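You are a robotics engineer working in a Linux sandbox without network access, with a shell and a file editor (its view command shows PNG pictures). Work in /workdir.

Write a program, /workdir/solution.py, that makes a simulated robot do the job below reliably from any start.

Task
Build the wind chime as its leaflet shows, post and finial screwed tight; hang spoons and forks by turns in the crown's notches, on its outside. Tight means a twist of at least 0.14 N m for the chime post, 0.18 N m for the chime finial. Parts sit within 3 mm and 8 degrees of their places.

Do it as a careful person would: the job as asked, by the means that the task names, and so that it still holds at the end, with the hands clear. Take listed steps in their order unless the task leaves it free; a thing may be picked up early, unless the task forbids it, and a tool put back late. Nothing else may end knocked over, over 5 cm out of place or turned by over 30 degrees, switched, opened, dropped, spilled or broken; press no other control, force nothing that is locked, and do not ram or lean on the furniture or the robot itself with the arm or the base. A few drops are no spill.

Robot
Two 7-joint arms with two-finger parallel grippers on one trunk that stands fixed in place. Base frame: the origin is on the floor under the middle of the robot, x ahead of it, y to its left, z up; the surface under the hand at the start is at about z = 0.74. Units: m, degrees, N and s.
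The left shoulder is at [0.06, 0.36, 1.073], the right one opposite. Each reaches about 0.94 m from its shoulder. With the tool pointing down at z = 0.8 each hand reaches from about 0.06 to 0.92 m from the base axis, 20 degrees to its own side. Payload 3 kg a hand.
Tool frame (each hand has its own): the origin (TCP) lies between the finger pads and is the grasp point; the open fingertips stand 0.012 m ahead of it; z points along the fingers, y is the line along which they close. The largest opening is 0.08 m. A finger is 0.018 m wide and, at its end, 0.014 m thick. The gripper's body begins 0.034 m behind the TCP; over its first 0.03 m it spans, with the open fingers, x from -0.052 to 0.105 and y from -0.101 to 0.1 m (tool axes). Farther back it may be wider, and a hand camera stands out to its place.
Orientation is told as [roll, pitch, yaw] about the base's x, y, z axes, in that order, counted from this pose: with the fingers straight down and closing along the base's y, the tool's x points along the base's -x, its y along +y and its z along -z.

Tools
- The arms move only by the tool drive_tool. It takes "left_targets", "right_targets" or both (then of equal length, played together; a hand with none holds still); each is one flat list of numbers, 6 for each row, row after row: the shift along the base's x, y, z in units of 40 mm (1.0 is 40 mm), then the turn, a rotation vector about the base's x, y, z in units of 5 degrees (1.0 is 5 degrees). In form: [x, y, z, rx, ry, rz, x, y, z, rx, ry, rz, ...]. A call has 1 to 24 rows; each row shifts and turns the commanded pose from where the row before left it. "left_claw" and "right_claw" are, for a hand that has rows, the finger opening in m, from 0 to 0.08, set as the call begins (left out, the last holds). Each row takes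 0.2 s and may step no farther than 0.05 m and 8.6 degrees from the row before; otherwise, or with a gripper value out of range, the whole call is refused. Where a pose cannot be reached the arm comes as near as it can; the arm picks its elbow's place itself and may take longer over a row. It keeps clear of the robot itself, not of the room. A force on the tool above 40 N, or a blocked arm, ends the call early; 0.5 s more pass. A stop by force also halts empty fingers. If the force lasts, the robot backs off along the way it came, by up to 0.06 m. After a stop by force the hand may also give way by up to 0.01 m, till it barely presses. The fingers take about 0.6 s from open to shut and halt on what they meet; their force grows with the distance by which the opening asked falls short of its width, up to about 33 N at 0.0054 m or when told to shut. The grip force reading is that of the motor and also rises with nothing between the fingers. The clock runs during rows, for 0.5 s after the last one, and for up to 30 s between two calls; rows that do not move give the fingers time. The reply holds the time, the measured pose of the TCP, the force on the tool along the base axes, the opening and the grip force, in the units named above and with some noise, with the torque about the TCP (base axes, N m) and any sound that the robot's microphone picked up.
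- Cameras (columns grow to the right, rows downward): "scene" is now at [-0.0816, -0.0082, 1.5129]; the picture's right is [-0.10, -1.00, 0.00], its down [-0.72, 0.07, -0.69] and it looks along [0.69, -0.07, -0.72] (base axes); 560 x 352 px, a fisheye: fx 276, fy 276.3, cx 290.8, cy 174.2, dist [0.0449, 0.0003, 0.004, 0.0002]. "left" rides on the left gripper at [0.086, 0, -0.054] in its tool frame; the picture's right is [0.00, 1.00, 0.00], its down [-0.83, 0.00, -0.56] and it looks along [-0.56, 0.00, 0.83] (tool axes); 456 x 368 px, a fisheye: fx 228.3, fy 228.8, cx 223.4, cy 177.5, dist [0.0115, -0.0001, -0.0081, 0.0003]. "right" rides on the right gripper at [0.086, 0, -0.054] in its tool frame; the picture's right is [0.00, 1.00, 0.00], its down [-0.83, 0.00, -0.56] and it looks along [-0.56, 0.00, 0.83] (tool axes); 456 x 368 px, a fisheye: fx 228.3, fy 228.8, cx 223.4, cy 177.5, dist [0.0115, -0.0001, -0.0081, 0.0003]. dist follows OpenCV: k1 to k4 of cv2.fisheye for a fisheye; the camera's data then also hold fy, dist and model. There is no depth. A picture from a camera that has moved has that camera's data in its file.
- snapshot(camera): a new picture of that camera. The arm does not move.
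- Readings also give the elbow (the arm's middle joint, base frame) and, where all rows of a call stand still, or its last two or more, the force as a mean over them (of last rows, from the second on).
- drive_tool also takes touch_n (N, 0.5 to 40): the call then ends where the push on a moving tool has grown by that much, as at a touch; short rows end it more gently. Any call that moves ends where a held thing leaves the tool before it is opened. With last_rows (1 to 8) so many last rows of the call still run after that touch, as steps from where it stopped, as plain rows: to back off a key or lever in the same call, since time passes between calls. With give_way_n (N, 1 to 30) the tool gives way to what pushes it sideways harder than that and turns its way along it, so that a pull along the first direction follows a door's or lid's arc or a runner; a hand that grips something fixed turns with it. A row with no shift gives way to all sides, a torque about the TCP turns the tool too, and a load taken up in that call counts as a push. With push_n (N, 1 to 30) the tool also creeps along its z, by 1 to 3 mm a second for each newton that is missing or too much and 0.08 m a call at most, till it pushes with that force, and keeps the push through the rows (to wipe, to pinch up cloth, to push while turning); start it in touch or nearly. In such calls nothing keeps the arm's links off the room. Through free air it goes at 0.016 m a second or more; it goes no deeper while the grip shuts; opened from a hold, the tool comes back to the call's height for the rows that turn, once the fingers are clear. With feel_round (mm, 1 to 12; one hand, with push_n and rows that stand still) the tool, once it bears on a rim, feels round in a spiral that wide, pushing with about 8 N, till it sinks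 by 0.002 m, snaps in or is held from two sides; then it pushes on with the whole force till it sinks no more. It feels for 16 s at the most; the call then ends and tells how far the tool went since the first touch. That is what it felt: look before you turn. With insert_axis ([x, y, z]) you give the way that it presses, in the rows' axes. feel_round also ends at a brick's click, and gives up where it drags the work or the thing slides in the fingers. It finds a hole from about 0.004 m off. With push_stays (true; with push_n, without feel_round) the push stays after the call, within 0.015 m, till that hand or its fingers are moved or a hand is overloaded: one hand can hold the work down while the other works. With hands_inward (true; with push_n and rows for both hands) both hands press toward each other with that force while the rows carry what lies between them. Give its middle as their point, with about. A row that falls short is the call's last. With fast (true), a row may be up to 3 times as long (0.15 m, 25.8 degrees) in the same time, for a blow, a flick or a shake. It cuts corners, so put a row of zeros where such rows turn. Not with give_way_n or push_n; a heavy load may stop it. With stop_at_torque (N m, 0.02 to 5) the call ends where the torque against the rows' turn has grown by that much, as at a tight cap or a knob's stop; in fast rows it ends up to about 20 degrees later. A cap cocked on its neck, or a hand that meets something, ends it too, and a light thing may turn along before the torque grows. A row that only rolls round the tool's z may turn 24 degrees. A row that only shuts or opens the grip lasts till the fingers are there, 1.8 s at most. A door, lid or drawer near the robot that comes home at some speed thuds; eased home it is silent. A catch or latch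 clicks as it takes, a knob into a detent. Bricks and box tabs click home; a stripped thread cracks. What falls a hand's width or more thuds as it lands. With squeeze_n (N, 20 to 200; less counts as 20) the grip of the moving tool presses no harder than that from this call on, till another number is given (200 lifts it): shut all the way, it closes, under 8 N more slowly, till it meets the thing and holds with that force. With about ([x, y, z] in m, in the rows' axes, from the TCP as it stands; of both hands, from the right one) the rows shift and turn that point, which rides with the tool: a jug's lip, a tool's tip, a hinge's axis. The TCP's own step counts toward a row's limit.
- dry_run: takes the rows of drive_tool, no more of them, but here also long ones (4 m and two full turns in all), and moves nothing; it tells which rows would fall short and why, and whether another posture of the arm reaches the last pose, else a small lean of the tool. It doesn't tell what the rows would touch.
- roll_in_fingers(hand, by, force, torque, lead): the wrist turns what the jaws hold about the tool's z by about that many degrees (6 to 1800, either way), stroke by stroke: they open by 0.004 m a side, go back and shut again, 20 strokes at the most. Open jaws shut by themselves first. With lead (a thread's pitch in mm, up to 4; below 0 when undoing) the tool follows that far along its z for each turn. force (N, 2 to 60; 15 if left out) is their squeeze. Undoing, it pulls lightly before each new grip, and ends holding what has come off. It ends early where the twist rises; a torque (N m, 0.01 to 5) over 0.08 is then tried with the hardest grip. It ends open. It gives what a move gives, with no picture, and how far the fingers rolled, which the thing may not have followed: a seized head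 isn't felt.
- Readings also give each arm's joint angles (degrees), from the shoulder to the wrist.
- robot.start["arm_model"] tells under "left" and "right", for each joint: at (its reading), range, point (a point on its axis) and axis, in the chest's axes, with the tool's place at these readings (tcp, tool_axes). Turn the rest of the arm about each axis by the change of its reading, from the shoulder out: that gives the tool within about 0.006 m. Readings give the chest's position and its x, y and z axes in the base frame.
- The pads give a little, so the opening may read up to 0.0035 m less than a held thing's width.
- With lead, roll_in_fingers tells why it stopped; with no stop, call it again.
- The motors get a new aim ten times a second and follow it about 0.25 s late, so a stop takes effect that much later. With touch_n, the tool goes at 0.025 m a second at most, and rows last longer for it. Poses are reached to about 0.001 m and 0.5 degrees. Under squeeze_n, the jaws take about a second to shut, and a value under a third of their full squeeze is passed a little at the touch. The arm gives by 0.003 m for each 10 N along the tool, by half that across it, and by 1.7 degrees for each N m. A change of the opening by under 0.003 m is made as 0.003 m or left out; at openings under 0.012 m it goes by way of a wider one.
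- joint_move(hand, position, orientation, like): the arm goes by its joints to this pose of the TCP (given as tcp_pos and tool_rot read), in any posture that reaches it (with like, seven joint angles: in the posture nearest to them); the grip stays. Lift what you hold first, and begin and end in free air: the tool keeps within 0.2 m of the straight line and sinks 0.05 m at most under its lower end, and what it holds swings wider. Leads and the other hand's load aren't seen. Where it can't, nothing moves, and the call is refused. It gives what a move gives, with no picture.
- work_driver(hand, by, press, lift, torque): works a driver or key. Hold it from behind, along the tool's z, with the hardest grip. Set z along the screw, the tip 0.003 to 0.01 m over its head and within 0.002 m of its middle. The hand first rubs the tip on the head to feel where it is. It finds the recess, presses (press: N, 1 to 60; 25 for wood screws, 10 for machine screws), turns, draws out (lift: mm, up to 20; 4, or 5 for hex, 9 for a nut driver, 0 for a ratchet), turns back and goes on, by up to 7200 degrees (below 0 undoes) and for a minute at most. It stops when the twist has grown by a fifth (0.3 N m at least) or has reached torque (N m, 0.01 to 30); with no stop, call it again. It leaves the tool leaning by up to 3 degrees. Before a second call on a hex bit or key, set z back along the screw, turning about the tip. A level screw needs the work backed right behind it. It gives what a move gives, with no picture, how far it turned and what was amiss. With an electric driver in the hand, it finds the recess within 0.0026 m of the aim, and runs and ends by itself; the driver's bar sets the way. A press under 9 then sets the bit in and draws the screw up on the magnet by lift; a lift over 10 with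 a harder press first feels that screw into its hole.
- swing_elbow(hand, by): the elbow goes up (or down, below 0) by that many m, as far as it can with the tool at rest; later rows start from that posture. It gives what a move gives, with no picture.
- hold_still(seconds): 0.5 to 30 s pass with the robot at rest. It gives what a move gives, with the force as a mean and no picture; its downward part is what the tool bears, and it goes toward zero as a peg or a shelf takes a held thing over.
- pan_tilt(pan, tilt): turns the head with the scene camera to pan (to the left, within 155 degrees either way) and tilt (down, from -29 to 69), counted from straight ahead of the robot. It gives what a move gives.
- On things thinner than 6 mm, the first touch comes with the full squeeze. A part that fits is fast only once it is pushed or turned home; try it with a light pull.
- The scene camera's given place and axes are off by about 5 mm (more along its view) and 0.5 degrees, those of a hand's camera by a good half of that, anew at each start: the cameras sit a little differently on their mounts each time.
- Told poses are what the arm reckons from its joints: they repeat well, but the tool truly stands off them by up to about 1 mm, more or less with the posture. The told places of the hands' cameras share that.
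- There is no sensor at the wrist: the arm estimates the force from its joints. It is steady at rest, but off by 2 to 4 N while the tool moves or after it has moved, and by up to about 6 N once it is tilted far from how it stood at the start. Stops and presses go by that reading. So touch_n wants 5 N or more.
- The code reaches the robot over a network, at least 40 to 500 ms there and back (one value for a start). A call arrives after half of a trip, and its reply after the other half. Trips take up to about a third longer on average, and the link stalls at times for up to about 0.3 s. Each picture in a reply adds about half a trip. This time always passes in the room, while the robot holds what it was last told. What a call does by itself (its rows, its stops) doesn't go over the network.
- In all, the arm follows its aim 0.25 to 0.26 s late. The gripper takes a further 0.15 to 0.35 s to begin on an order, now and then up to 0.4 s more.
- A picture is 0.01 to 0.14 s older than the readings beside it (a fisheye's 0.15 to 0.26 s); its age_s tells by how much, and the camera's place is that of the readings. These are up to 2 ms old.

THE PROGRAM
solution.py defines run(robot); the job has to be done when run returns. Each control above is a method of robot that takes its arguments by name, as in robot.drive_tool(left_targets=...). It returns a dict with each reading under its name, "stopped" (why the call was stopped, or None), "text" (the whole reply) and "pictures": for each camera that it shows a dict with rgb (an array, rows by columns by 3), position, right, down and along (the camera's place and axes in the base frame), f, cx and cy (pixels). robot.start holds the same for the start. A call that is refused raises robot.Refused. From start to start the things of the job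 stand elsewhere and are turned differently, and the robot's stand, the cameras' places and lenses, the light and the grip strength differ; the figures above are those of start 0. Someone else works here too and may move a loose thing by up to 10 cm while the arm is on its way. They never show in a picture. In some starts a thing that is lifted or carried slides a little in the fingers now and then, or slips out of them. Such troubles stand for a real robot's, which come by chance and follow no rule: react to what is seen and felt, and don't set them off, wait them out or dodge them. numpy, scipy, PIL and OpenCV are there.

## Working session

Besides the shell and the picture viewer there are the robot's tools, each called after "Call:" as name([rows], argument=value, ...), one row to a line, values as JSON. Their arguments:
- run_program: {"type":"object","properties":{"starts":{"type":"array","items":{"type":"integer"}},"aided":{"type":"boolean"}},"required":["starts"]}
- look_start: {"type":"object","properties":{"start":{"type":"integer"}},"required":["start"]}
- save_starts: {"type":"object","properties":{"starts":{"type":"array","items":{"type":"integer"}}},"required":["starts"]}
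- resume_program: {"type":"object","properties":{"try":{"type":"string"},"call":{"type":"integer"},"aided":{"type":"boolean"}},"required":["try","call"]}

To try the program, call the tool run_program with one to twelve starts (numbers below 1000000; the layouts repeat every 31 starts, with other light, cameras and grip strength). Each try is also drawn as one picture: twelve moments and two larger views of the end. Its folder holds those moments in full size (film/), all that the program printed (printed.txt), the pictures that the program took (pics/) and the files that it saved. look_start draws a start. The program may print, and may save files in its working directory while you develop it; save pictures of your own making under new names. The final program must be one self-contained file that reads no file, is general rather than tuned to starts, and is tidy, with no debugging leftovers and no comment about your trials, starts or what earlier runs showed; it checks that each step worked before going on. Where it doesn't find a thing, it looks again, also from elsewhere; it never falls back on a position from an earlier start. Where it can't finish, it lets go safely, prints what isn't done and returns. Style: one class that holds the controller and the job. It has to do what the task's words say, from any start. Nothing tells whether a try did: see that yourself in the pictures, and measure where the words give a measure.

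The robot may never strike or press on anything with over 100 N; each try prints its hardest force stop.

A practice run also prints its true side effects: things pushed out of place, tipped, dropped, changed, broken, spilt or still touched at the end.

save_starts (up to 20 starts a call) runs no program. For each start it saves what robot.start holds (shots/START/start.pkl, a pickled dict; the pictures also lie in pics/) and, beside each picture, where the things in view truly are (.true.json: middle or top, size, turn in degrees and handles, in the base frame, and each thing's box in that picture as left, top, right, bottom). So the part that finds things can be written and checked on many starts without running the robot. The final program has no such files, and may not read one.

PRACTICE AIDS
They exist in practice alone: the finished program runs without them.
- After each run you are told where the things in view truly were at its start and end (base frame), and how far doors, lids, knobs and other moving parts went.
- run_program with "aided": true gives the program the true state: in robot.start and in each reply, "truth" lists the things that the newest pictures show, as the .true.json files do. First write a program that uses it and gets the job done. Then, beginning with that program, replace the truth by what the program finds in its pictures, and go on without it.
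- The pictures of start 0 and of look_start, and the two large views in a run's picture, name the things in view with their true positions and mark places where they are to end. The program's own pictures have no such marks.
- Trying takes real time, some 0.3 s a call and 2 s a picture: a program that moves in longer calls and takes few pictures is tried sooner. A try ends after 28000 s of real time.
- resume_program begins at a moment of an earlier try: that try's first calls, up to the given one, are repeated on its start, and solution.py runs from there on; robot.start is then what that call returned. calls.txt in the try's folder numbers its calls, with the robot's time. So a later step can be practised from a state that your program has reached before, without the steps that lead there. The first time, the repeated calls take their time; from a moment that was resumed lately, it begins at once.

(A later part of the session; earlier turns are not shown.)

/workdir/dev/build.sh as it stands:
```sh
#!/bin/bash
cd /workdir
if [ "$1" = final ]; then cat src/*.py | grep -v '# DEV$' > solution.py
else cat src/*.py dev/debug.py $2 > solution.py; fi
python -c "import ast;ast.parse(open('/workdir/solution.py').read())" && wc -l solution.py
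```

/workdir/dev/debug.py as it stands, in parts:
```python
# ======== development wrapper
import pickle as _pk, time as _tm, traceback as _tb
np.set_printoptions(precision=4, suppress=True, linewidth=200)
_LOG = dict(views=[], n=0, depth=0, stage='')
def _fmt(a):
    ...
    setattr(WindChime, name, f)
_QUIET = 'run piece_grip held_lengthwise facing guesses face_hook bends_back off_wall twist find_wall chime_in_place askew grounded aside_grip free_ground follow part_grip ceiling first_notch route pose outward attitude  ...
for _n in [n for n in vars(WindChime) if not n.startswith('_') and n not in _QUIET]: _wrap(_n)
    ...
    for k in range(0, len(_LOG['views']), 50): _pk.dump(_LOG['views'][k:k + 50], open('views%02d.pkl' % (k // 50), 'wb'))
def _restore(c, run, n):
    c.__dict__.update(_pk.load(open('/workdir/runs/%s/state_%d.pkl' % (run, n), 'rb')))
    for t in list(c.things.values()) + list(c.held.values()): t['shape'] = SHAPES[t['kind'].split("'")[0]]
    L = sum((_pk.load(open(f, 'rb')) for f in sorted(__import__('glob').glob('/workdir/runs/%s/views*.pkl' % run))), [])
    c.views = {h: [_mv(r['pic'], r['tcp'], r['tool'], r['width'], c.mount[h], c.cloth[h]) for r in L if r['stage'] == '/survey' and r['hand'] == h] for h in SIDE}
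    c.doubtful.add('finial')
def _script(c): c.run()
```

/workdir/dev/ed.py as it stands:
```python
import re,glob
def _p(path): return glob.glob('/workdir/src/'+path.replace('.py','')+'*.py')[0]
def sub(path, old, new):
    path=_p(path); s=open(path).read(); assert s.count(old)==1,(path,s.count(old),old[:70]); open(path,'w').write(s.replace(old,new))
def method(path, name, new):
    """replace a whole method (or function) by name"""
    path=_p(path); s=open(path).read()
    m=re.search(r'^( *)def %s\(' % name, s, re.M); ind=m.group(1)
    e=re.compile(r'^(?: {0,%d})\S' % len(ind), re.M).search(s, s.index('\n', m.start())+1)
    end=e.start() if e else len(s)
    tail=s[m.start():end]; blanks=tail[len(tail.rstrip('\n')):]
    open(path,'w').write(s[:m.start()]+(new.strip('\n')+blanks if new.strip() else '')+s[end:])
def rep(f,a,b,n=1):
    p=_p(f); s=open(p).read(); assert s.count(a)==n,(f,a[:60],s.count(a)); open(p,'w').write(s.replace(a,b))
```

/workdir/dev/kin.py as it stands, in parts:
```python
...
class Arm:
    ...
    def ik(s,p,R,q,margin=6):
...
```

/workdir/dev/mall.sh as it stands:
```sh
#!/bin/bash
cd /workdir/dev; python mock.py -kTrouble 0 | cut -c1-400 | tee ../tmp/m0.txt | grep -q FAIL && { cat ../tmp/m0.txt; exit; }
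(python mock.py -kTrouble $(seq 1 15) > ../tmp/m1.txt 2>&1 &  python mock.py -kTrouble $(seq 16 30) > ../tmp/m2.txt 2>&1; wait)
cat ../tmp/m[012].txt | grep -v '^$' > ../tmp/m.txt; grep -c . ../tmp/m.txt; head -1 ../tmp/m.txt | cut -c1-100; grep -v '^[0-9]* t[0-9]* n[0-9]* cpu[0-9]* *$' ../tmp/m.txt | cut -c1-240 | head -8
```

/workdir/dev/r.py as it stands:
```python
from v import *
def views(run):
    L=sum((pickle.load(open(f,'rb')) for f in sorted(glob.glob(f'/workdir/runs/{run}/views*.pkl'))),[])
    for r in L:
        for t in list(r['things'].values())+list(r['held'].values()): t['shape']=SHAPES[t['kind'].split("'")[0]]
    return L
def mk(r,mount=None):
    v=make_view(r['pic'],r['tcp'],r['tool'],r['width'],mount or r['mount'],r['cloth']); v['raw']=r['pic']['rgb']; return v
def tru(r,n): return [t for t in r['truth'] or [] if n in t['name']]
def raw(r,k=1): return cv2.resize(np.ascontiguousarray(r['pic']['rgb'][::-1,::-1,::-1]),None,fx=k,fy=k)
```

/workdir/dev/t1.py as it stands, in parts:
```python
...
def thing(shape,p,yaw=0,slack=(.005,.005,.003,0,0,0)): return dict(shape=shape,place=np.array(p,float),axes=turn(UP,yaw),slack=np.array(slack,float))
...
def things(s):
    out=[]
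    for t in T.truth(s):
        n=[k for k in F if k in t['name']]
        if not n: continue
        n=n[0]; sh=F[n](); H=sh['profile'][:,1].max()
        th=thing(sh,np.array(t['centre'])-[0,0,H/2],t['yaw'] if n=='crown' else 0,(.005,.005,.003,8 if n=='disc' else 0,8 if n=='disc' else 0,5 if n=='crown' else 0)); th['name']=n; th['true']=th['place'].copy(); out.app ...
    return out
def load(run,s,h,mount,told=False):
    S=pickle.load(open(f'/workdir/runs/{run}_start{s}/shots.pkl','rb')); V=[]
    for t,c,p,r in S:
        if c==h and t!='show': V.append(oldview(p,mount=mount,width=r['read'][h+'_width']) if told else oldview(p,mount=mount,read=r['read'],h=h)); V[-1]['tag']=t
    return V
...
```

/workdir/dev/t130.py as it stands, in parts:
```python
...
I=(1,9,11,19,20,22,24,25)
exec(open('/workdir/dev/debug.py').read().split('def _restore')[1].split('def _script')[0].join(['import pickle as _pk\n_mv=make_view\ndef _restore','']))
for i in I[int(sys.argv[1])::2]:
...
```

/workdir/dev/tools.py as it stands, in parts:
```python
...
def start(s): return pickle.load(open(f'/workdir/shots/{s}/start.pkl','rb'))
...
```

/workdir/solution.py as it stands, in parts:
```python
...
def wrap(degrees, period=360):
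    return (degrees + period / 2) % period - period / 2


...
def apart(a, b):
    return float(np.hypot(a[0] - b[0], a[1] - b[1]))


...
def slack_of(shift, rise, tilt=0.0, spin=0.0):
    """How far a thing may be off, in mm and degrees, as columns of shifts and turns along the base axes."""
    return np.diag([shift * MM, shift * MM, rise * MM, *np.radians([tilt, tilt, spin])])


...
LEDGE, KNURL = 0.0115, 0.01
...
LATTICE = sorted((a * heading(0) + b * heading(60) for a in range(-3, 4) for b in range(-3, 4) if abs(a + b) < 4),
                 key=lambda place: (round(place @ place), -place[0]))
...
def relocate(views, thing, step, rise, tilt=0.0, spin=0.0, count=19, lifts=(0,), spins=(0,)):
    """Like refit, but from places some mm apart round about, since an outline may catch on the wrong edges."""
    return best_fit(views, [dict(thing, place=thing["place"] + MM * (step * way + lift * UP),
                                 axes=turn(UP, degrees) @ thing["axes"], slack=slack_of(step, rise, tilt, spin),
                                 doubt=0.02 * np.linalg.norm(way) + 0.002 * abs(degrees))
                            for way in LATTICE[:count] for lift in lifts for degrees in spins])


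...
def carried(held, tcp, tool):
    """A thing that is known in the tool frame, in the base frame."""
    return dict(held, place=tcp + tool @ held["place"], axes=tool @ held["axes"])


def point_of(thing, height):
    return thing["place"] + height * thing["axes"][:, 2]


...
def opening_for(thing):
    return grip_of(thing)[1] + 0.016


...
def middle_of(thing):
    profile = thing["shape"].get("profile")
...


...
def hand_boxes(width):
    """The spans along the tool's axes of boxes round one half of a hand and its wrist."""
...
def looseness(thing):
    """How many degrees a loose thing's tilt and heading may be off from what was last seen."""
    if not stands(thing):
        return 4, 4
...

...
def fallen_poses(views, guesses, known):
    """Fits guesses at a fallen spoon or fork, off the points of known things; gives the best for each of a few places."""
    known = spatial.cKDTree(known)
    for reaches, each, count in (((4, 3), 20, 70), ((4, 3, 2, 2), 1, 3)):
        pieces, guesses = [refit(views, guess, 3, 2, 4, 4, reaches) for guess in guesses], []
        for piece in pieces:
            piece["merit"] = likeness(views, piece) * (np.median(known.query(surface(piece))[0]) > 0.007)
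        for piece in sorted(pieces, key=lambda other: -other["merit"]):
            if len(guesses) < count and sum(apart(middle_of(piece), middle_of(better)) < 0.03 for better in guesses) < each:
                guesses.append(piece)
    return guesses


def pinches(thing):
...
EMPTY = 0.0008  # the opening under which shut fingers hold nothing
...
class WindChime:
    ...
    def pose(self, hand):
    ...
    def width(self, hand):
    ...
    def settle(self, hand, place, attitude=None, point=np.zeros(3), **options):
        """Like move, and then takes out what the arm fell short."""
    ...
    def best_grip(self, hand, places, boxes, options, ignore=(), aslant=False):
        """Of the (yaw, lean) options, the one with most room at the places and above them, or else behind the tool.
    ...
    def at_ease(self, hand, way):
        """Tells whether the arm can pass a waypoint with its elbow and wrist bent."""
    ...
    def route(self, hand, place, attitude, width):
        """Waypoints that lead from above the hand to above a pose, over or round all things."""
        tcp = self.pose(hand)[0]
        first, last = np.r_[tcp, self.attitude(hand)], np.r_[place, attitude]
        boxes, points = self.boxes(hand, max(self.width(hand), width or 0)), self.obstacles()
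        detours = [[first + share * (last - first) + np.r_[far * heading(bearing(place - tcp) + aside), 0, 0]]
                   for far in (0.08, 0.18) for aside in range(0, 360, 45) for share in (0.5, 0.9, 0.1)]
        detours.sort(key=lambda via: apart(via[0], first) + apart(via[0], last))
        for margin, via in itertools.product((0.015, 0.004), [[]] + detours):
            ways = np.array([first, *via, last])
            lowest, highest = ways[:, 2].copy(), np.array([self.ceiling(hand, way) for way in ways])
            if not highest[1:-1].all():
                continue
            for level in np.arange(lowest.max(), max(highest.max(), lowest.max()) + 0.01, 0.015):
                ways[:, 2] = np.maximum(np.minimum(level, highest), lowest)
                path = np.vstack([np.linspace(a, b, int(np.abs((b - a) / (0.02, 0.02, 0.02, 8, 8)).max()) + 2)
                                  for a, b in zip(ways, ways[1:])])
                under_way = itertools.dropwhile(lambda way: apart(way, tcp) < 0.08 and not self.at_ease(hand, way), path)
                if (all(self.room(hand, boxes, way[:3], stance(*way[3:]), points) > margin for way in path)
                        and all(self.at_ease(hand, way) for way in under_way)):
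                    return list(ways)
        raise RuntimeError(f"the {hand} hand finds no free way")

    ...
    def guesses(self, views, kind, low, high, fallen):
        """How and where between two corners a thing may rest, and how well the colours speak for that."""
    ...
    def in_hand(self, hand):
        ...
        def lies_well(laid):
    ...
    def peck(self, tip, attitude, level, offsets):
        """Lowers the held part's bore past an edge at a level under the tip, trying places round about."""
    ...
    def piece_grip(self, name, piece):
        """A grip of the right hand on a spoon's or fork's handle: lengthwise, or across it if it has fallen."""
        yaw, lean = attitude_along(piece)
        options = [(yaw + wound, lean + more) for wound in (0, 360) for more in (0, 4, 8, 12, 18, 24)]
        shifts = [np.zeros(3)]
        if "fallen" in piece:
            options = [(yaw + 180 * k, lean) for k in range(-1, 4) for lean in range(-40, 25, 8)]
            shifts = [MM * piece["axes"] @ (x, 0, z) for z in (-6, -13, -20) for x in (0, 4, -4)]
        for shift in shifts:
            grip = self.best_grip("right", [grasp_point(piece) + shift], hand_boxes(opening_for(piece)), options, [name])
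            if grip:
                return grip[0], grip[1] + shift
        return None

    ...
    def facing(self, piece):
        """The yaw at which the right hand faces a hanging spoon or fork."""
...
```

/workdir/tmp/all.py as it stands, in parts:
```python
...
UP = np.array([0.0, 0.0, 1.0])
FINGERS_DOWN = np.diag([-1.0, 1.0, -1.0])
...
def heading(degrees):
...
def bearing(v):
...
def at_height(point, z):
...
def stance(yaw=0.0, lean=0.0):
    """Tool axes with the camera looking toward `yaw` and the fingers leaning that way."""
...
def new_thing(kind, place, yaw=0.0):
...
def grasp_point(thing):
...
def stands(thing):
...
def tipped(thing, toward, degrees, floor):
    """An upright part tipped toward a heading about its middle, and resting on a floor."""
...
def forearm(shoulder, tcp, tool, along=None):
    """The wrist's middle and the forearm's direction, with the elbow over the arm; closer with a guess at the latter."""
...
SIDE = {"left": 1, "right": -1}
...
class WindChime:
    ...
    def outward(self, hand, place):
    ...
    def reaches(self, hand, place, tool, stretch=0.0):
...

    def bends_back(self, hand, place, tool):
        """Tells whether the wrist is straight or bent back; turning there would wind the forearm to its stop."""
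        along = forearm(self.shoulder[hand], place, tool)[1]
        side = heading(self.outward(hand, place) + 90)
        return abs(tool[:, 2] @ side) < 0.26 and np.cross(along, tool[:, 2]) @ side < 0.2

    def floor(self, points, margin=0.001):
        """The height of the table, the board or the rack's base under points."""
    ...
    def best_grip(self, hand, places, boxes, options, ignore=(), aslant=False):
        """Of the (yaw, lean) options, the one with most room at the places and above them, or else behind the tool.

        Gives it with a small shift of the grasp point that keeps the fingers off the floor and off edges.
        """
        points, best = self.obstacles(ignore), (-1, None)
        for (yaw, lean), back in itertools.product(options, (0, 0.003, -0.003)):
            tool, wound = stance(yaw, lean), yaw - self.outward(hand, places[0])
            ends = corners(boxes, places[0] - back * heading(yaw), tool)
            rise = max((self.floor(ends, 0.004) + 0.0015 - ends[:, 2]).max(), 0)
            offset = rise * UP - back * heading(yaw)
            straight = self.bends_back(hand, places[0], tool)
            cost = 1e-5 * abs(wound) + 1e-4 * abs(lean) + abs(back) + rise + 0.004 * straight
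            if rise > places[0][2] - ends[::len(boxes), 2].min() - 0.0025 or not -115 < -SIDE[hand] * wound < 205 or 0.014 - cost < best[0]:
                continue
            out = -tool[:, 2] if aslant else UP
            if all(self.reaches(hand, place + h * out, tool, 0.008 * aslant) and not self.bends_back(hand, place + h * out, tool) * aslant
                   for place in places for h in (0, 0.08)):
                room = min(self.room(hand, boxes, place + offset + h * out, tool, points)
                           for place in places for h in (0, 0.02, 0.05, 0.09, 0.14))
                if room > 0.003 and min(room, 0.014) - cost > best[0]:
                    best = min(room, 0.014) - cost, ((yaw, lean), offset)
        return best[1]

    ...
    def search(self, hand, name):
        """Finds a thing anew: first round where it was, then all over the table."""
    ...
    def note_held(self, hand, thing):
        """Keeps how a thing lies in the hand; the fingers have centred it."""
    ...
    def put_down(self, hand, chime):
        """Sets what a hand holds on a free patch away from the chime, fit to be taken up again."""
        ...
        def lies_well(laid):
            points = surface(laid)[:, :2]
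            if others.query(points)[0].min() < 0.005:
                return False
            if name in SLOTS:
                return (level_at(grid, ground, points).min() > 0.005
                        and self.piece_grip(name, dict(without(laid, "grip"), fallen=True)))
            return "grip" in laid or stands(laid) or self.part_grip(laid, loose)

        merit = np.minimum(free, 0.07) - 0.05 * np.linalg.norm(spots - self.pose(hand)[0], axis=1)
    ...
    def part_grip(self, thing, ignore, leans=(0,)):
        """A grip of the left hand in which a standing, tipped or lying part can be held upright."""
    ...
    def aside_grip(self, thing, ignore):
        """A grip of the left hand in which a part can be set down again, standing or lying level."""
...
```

View /workdir/tmp/a.png

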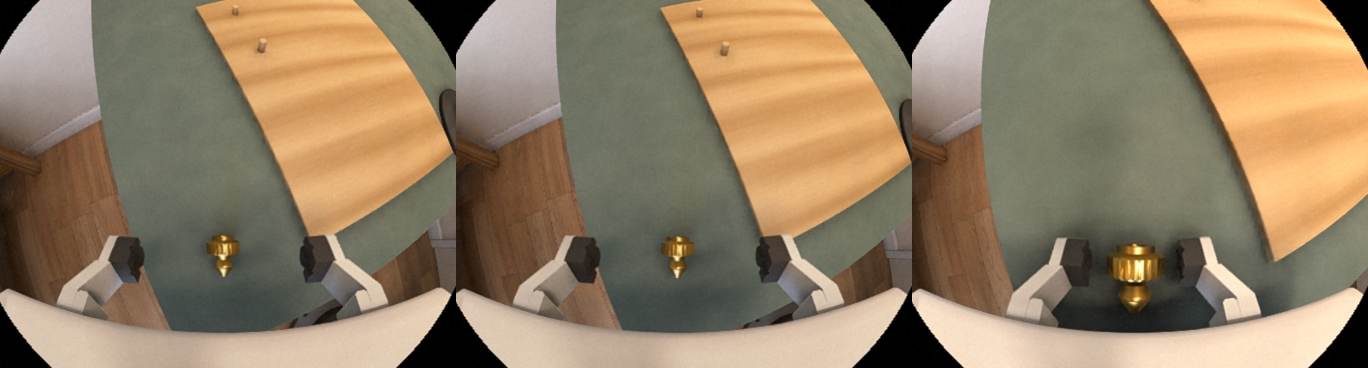

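```bash
cd /workdir/dev; python - <<E
from r import *
from kin import Arm
S=pickle.load(open('/workdir/shots/0/start.pkl','rb'))
A=Arm(S['arm_model']['left'],np.array(S['chest position']))
print(A.lo,A.hi)
q=np.array([0,-30,0,150,0,60,0.])
for s in np.linspace(0,1,30):
    p=np.array([.42,.45,1.05])*(1-s)+s*np.array([.659,.276,.833]); r=A.ik(p,stance(-200*s,-46*s),q,0)
    if r is None: print('fail',s); continue
    q=r
print(q.round())
for z in (.81,.79,.76):
    r=A.ik(np.array([.659,.276,z]),stance(-200,-46),q,0); print(z,None if r is None else r.round())
E
cd ..; grep -a -h "fell short" runs/04[2-5]*/log.txt | sort | uniq -c; grep -a -h -B3 "Trouble: the left arm fell short" runs/04[2-5]*/log.txt | cut -c1-220 | tail -12
```

```text
[-164.  -99. -164.    6. -164.  -33. -209.] [164.  99. 164. 174. 164. 179. 119.]
[ -40.   42.   43.  114. -164.    9.  -52.]
0.81 [ -41.   46.   43.  114. -164.   11.  -55.]
0.79 [ -42.   50.   44.  113. -164.   13.  -59.]
0.76 [ -44.   57.   45.  112. -164.   16.  -64.]
```

```bash
cd /workdir/dev; cat > t131.py <<E
from r import *
import re
rows=[]
for f in sorted(glob.glob('/workdir/runs/0[34][0-9]_*/log.txt')):
    L=open(f,errors='ignore').read().split('\n'); last=None
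    for i,l in enumerate(L):
        m=re.match(r'\s+\.(\d+) drive (\w) t\d+ \[(.*?)\] \[(.*?)\].* q (.*)',l)
        if m: last=m
        if last and re.match(r'\s*#\d+ (note_held|shut) ',l) and ('note_held' in l):
            h=last.group(2); tcp=np.array(eval(last.group(3))); tool=Rotation.from_euler('xyz',eval(last.group(4)),degrees=True).as_matrix()@FINGERS_DOWN
            sh=np.array([.06,.36*(1 if h=='l' else -1),1.073]); al=forearm(sh,tcp,tool)[1]; side=heading(bearing(tcp-sh)+90)
            b=np.cross(al,tool[:,2])@side; s=tool[:,2]@side
            if b<0.2: rows.append((round(float(b),2),round(float(s),2),f.split('/')[3],last.group(1),h,last.group(5)))
for r in sorted(rows)[:45]: print(*r)
print(len(rows))
E
python t131.py
```

```text
0
```

```bash
cd /workdir/dev; sed -i "s/re.match(r'\\\\s\*#\\\\d+ (note_held|shut) ',l) and ('note_held' in l)/re.match(r'\\\\s*#\\\\d+ shut ',l)/" t131.py; grep -n "shut" t131.py | cut -c1-120; python t131.py
```

```text
9:        if last and re.match(r'\s*#\d+ shut ',l):
-0.76 -0.02 045_start98 525 l 99 -73 -121 129 -156 39 -87
-0.72 0.28 044_start87 739 l 36 30 -9 134 -145 29 -8
-0.7 -0.11 045_start95 584 l 100 -76 -121 122 -152 31 -99
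-0.55 -0.12 044_start90 485 l -7 53 18 118 -4 -33 -200
-0.55 -0.11 044_start94 547 l -14 54 10 114 -9 -33 -189
-0.49 0.34 044_start90 429 l 17 45 -20 107 -125 15 -21
-0.48 -0.14 044_start86 561 l -3 55 11 110 -16 -28 -186
-0.44 -0.42 045_start101 728 r 8 36 14 124 -116 35 -36
-0.36 0.38 045_start99 588 l 49 70 -57 102 -60 -14 -54
-0.3 0.37 045_start101 549 l 33 67 -49 98 -47 -9 -74
-0.28 0.09 044_start92 505 l 45 43 -31 125 -47 -18 64
-0.1 0.54 044_start93 644 l 36 61 -37 95 -44 14 -70
-0.06 0.57 044_start92 600 l 21 55 -23 93 -61 25 -60
0.16 0.67 044_start91 480 l 25 58 -15 85 -53 42 -59
14
```

```bash
cd /workdir/dev; python - <<'E'
from ed import *
rep('e_robot','''    def bends_back(self, hand, place, tool):
        """Tells whether the wrist is straight or bent back; turning there would wind the forearm to its stop."""
        along = forearm(self.shoulder[hand], place, tool)[1]
        side = heading(self.outward(hand, place) + 90)
        return abs(tool[:, 2] @ side) < 0.26 and np.cross(along, tool[:, 2]) @ side < 0.2
''','''    def wrist_bend(self, hand, place, tool):
        """The sine of the wrist's bend toward the robot, or 1 if it bends aside; it stops at about -0.55."""
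        along = forearm(self.shoulder[hand], place, tool)[1]
        side = heading(self.outward(hand, place) + 90)
        return np.cross(along, tool[:, 2]) @ side if abs(tool[:, 2] @ side) < 0.26 else 1.0

    def bends_back(self, hand, place, tool):
        """Tells whether the wrist is straight or bent back; turning there would wind the forearm to its stop."""
        return self.wrist_bend(hand, place, tool) < 0.2
''')
rep('e_robot','''            straight = self.bends_back(hand, places[0], tool)
            cost = 1e-5 * abs(wound) + 1e-4 * abs(lean) + abs(back) + rise + 0.004 * straight
            if rise > places[0][2] - ends[::len(boxes), 2].min() - 0.0025 or not -115 < -SIDE[hand] * wound < 205 or 0.014 - cost < best[0]:
                continue
            out = -tool[:, 2] if aslant else UP
            if all(self.reaches(hand, place + h * out, tool, 0.008 * aslant) and not self.bends_back(hand, place + h * out, tool) * aslant
                   for place in places for h in (0, 0.08)):
''','''            cost = 1e-5 * abs(wound) + 1e-4 * abs(lean) + abs(back) + rise
            cost += 0.004 * self.bends_back(hand, places[0], tool)
            too_high = rise > places[0][2] - ends[::len(boxes), 2].min() - 0.0025
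            if too_high or not -115 < -SIDE[hand] * wound < 205 or 0.014 - cost < best[0]:
                continue
            out, stretch, least_bend = (-tool[:, 2], 0.008, 0.2) if aslant else (UP, 0, -0.5)
            passed = [place + h * out for place in places for h in (0, 0.08)]
            if all(self.reaches(hand, place, tool, stretch) and self.wrist_bend(hand, place, tool) > least_bend
                   for place in passed):
''')
rep('f_job','''            return "grip" in laid or stands(laid) or self.part_grip(laid, loose)
''','''            if "grip" in laid or stands(laid):
                return True
            later = self.part_grip(laid, loose)
            return later and not self.bends_back("left", grasp_point(laid), stance(*later[0]))
''')
E
cd ..; dev/build.sh final; awk 'length>120 {print FILENAME": "FNR": "$0}' src/*.py | grep -v 'DEV$'
```

```text
2254 solution.py
src/c_shapes.py: 80:     "fork": dict(wires=cutlery([(9.5, -136), (10.5, -116), (9.5, -100), (3, -91)]), colour="brass", half=(0.068, 0.005)),
src/d_room.py: 39:     trials = [dict(guess, place=guess["place"] + MM * (3 * way + 1.5 * UP), slack=slack_of(3, 1.5, *looseness(guess)), doubt=0)
src/d_room.py: 145:     """The wrist's middle and the forearm's direction, with the elbow over the arm; closer with a guess at the latter."""
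src/d_room.py: 238:     """Fits guesses at a fallen spoon or fork, off the points of known things; gives the best for each of a few places."""
src/d_room.py: 245:             if len(guesses) < count and sum(apart(middle_of(piece), middle_of(better)) < 0.03 for better in guesses) < each:
src/e_robot.py: 228:                 under_way = itertools.dropwhile(lambda way: apart(way, tcp) < 0.08 and not self.at_ease(hand, way), path)
src/f_job.py: 24:         if self.width(hand) > EMPTY and apart(self.pose(hand)[0], self.things.get("foot", self.in_hand(hand))["place"]) > 0.03:
src/f_job.py: 121:         free = np.min([ground[::3, ::3].ravel(), others.query(spots[:, :2])[0], np.linalg.norm(spots - chime, axis=1) / 2 - 0.06,
src/f_job.py: 142:                        if not self.bends_back(hand, place, stance(*way)) and lies_well(carried(held, place, stance(*way)))]
src/f_job.py: 286:                        for k in range(-2, 3) for lean in (leans if tilt < 45 else [44]) if -56 < lean - tilt * (-1) ** k < 40]
src/f_job.py: 327:         margins = [2 * free, 6 * way, 0.775 - left, 0.69 - right, (beside_rack - 0.08) / 2, (-inside(rack, grid) - 0.09) / 2]
src/f_job.py: 337:             return self.best_grip(hand, np.linspace(start, start + way, 4), hand_boxes(opening_for(foot)), options, ["foot"])
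src/f_job.py: 552:         self.peck(tip, attitude, LEDGE, [0.0007 * way + 0.0004 * k * heading(30) for k in (0, 1, -1) for way in LATTICE[:19]])
src/f_job.py: 655:         fits = [refit([view], new_thing("post", seat + gap * MM * UP), 0.7, 1, reaches=(2, 1.5, 1.5)) for gap in (0, 2, 4)]
src/f_job.py: 711:             grip = self.best_grip("right", [grasp_point(piece) + shift], hand_boxes(opening_for(piece)), options, [name])
src/f_job.py: 798:         first, last = middle + wrap(bearing(crown - self.pose("right")[0]) - middle), middle + wrap(self.facing(goal) - middle)
src/f_job.py: 829:             self.settle(hand, point_of(goal, -0.03) + 0.019 * UP + 0.002 * goal["axes"] @ way, attitude, hook, pace=0.005)
src/f_job.py: 843:         piece = max((relocate([view], dict(goal, place=goal["place"] + rise * UP), 2.5, 1.5, 3, 3, 7) for rise in (0, 0.005)),
```

```bash
cd /workdir/dev; python - <<'E'
from ed import *
rep('c_shapes','''(3, -91)]), colour="brass", half=(0.068, 0.005)),''','''(3, -91)]), colour="brass",
                 half=(0.068, 0.005)),''')
rep('d_room','''1.5 * UP), slack=slack_of(3, 1.5, *looseness(guess)), doubt=0)
              for guess in others for way in LATTICE[:7]]''','''1.5 * UP), slack=slack_of(3, 1.5, *looseness(guess)),
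                   doubt=0) for guess in others for way in LATTICE[:7]]''')
rep('d_room',"""The wrist's middle and the forearm's direction, with the elbow over the arm; closer with a guess at the latter.""","""The wrist's middle and the forearm's direction, with the elbow over the arm; `along` guesses the latter.""")
rep('d_room',"""Fits guesses at a fallen spoon or fork, off the points of known things; gives the best for each of a few places.""","""Fits guesses at a fallen spoon or fork, off the points of known things; gives the best at a few places.""")
rep('d_room','''            if len(guesses) < count and sum(apart(middle_of(piece), middle_of(better)) < 0.03 for better in guesses) < each:
''','''            rivals = sum(apart(middle_of(piece), middle_of(better)) < 0.03 for better in guesses)
            if rivals < each:
''')
rep('d_room','''                guesses.append(piece)
    return guesses''','''                guesses.append(piece)
            if len(guesses) == count:
                break
    return guesses''')
rep('e_robot','''                under_way = itertools.dropwhile(lambda way: apart(way, tcp) < 0.08 and not self.at_ease(hand, way), path)
''','''                under_way = itertools.dropwhile(awkward_start, path)
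''')
rep('e_robot','''        detours.sort(key=lambda via: apart(via[0], first) + apart(via[0], last))
''','''        detours.sort(key=lambda via: apart(via[0], first) + apart(via[0], last))

        def awkward_start(way):
            return apart(way, tcp) < 0.08 and not self.at_ease(hand, way)

''')
rep('f_job','''        if self.width(hand) > EMPTY and apart(self.pose(hand)[0], self.things.get("foot", self.in_hand(hand))["place"]) > 0.03:
''','''        off_chime = "foot" in self.things and apart(self.pose(hand)[0], self.things["foot"]["place"]) > 0.03
        if self.width(hand) > EMPTY and off_chime:
''')
rep('f_job','''others.query(spots[:, :2])[0], np.linalg.norm(spots - chime, axis=1) / 2 - 0.06,
''','''others.query(spots[:, :2])[0],
                       np.linalg.norm(spots - chime, axis=1) / 2 - 0.06,
''')
rep('f_job','''stance(*way)) and lies_well(carried(held, place, stance(*way)))]''','''stance(*way))
                       and lies_well(carried(held, place, stance(*way)))]''')
rep('f_job','''(leans if tilt < 45 else [44]) if -56''','''(leans if tilt < 45 else [44])
                       if -56''')
rep('f_job''' if False else 'f_job','''0.69 - right, (beside_rack''','''0.69 - right,
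                   (beside_rack''')
rep('f_job','''            return self.best_grip(hand, np.linspace(start, start + way, 4), hand_boxes(opening_for(foot)), options, ["foot"])
''','''            places = np.linspace(start, start + way, 4)
            return self.best_grip(hand, places, hand_boxes(opening_for(foot)), options, ["foot"])
''')
rep('f_job','''        self.peck(tip, attitude, LEDGE, [0.0007 * way + 0.0004 * k * heading(30) for k in (0, 1, -1) for way in LATTICE[:19]])
''','''        offsets = [0.0007 * way + 0.0004 * k * heading(30) for k in (0, 1, -1) for way in LATTICE[:19]]
        self.peck(tip, attitude, LEDGE, offsets)
''')
rep('f_job','''reaches=(2, 1.5, 1.5)) for gap in (0, 2, 4)]''','''reaches=(2, 1.5, 1.5))
                for gap in (0, 2, 4)]''')
rep('f_job','''        for shift in shifts:
            grip = self.best_grip("right", [grasp_point(piece) + shift], hand_boxes(opening_for(piece)), options, [name])
''','''        boxes = hand_boxes(opening_for(piece))
        for shift in shifts:
            grip = self.best_grip("right", [grasp_point(piece) + shift], boxes, options, [name])
''')
rep('f_job','''        first, last = middle + wrap(bearing(crown - self.pose("right")[0]) - middle), middle + wrap(self.facing(goal) - middle)
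''','''        first = middle + wrap(bearing(crown - self.pose("right")[0]) - middle)
        last = middle + wrap(self.facing(goal) - middle)
''')
rep('f_job','''            self.settle(hand, point_of(goal, -0.03) + 0.019 * UP + 0.002 * goal["axes"] @ way, attitude, hook, pace=0.005)
''','''            aim = point_of(goal, -0.03) + 0.019 * UP + 0.002 * goal["axes"] @ way
            self.settle(hand, aim, attitude, hook, pace=0.005)
''')
rep('f_job','''        piece = max((relocate([view], dict(goal, place=goal["place"] + rise * UP), 2.5, 1.5, 3, 3, 7) for rise in (0, 0.005)),
                    key=lambda thing: thing["support"])
''','''        piece = max((relocate([view], dict(goal, place=goal["place"] + rise * UP), 2.5, 1.5, 3, 3, 7)
                     for rise in (0, 0.005)), key=lambda thing: thing["support"])
''')
E
cd ..; awk 'length>120 {print FILENAME": "FNR": "$0}' src/*.py | grep -v 'DEV$'; sed -i "s/_QUIET = 'run /_QUIET = 'run wrist_bend at_ease check_grip headroom /" dev/debug.py; dev/build.sh dev; time dev/mall.sh; dev/build.sh final; python -m pyflakes solution.py 2>&1 | head
```

```text
2365 solution.py
31
0 t1348 n485 cpu9  
2273 solution.py
python3.13: No module named pyflakes
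real	2m50.230s
user	4m50.460s
sys	0m0.829s
```

```bash
cd /workdir/dev; cat > t132.py <<'E'
from r import *
import re,time
exec(open('/workdir/dev/debug.py').read().split('def _restore')[1].split('def _script')[0].join(['import pickle as _pk\n_mv=make_view\ndef _restore','']))
class Stop(Exception): pass
for run in sys.argv[1:]:
    n=int(re.search(r'^#(\d+) fit_finial',open('/workdir/runs/%s/log.txt'%run,errors='ignore').read(),re.M).group(1))
    c=WindChime.__new__(WindChime); c.rack_home=None; c.vacated=[]; c.misses=collections.Counter(); _restore(c,run,n)
    f0=c.things['finial']; o=[]
    for toward in range(0,360,30):
        f=tipped(new_thing('finial',at_height(f0['place'],.74)),toward,90,c.floor(f0['place'])); c.things['finial']=f; c.held={}
        g=c.part_grip(f,['finial']); a=c.aside_grip(f,['finial']); r='P' if g else 'a' if a else '-'
        if not g and a:
            tcp,tool=grasp_point(f)+a[1],stance(*a[0]); c.pose=lambda h:(tcp,tool); c.attitude=lambda h:np.array(a[0])
            c.note_held('left',dict(c.things.pop('finial'),name='finial'))
            def hover(h,p,att,w=None): raise Stop(p,att)
            c.hover=hover; t=time.time()
            try: c.put_down('left',c.things['foot']['place'])
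            except Stop as e: r+='(%.2f,%.2f,%d|%.0fs)'%(*e.args[0][:2],e.args[1][0],time.time()-t)
            except RuntimeError as e: r+='!'
        o.append(r)
    print(run,f0['place'][:2].round(2),*o,flush=True)
E
(timeout 500 python t132.py 045_start98 045_start95 044_start90 043_start73 2>&1 | tail -4 & timeout 500 python t132.py 044_start94 044_start87 043_start76 043_start80 2>&1 | tail -4; wait)
```

```text
045_start98 [0.62 0.43] P P P P P a(0.62,0.42,36|0s) a(0.62,0.42,36|0s) P P P P P
045_start95 [0.65 0.43] P P P P P a(0.65,0.42,35|0s) a(0.65,0.42,35|0s) P P P P P
044_start90 [0.71 0.39] a(0.74,0.38,-68|0s) a(0.74,0.38,-68|0s) P P a(0.74,0.38,31|0s) a(0.74,0.38,31|0s) a(0.74,0.38,31|0s) P P P P a(0.74,0.38,-68|0s)
043_start73 [0.79 0.34] a(0.78,0.33,-92|0s) a(0.78,0.33,-92|0s) a(0.78,0.33,-92|0s) P a(0.78,0.33,27|0s) a(0.78,0.33,27|0s) P P P P a(0.78,0.33,-92|0s) a(0.78,0.33,-92|0s)
044_start94 [0.74 0.38] a(0.73,0.38,-68|0s) a(0.73,0.38,-68|0s) a(0.74,0.38,-68|0s) P a(0.74,0.38,31|0s) a(0.74,0.38,31|0s) a(0.74,0.38,31|0s) P P P P a(0.73,0.38,-68|0s)
044_start87 [0.78 0.38] a(0.78,0.38,-88|0s) a(0.78,0.38,-88|0s) a(0.78,0.38,-88|0s) P a(0.78,0.38,31|0s) a(0.78,0.38,31|0s) P P P P a(0.78,0.38,-88|0s) a(0.78,0.38,-88|0s)
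043_start76 [0.8  0.44] a(0.78,0.43,-84|0s) a(0.78,0.43,-84|0s) a(0.78,0.43,-84|0s) P P a(0.78,0.43,35|0s) P P P P a(0.78,0.43,-84|0s) a(0.78,0.43,-84|0s)
043_start80 [0.59 0.48] P P P P P a(0.60,0.47,41|0s) a(0.60,0.47,41|0s) a(0.60,0.48,42|0s) P P P P
```

```bash
cd /workdir; dev/build.sh final; cp -r src src_051; grep -c DEV solution.py
```

```text
2273 solution.py
0
```

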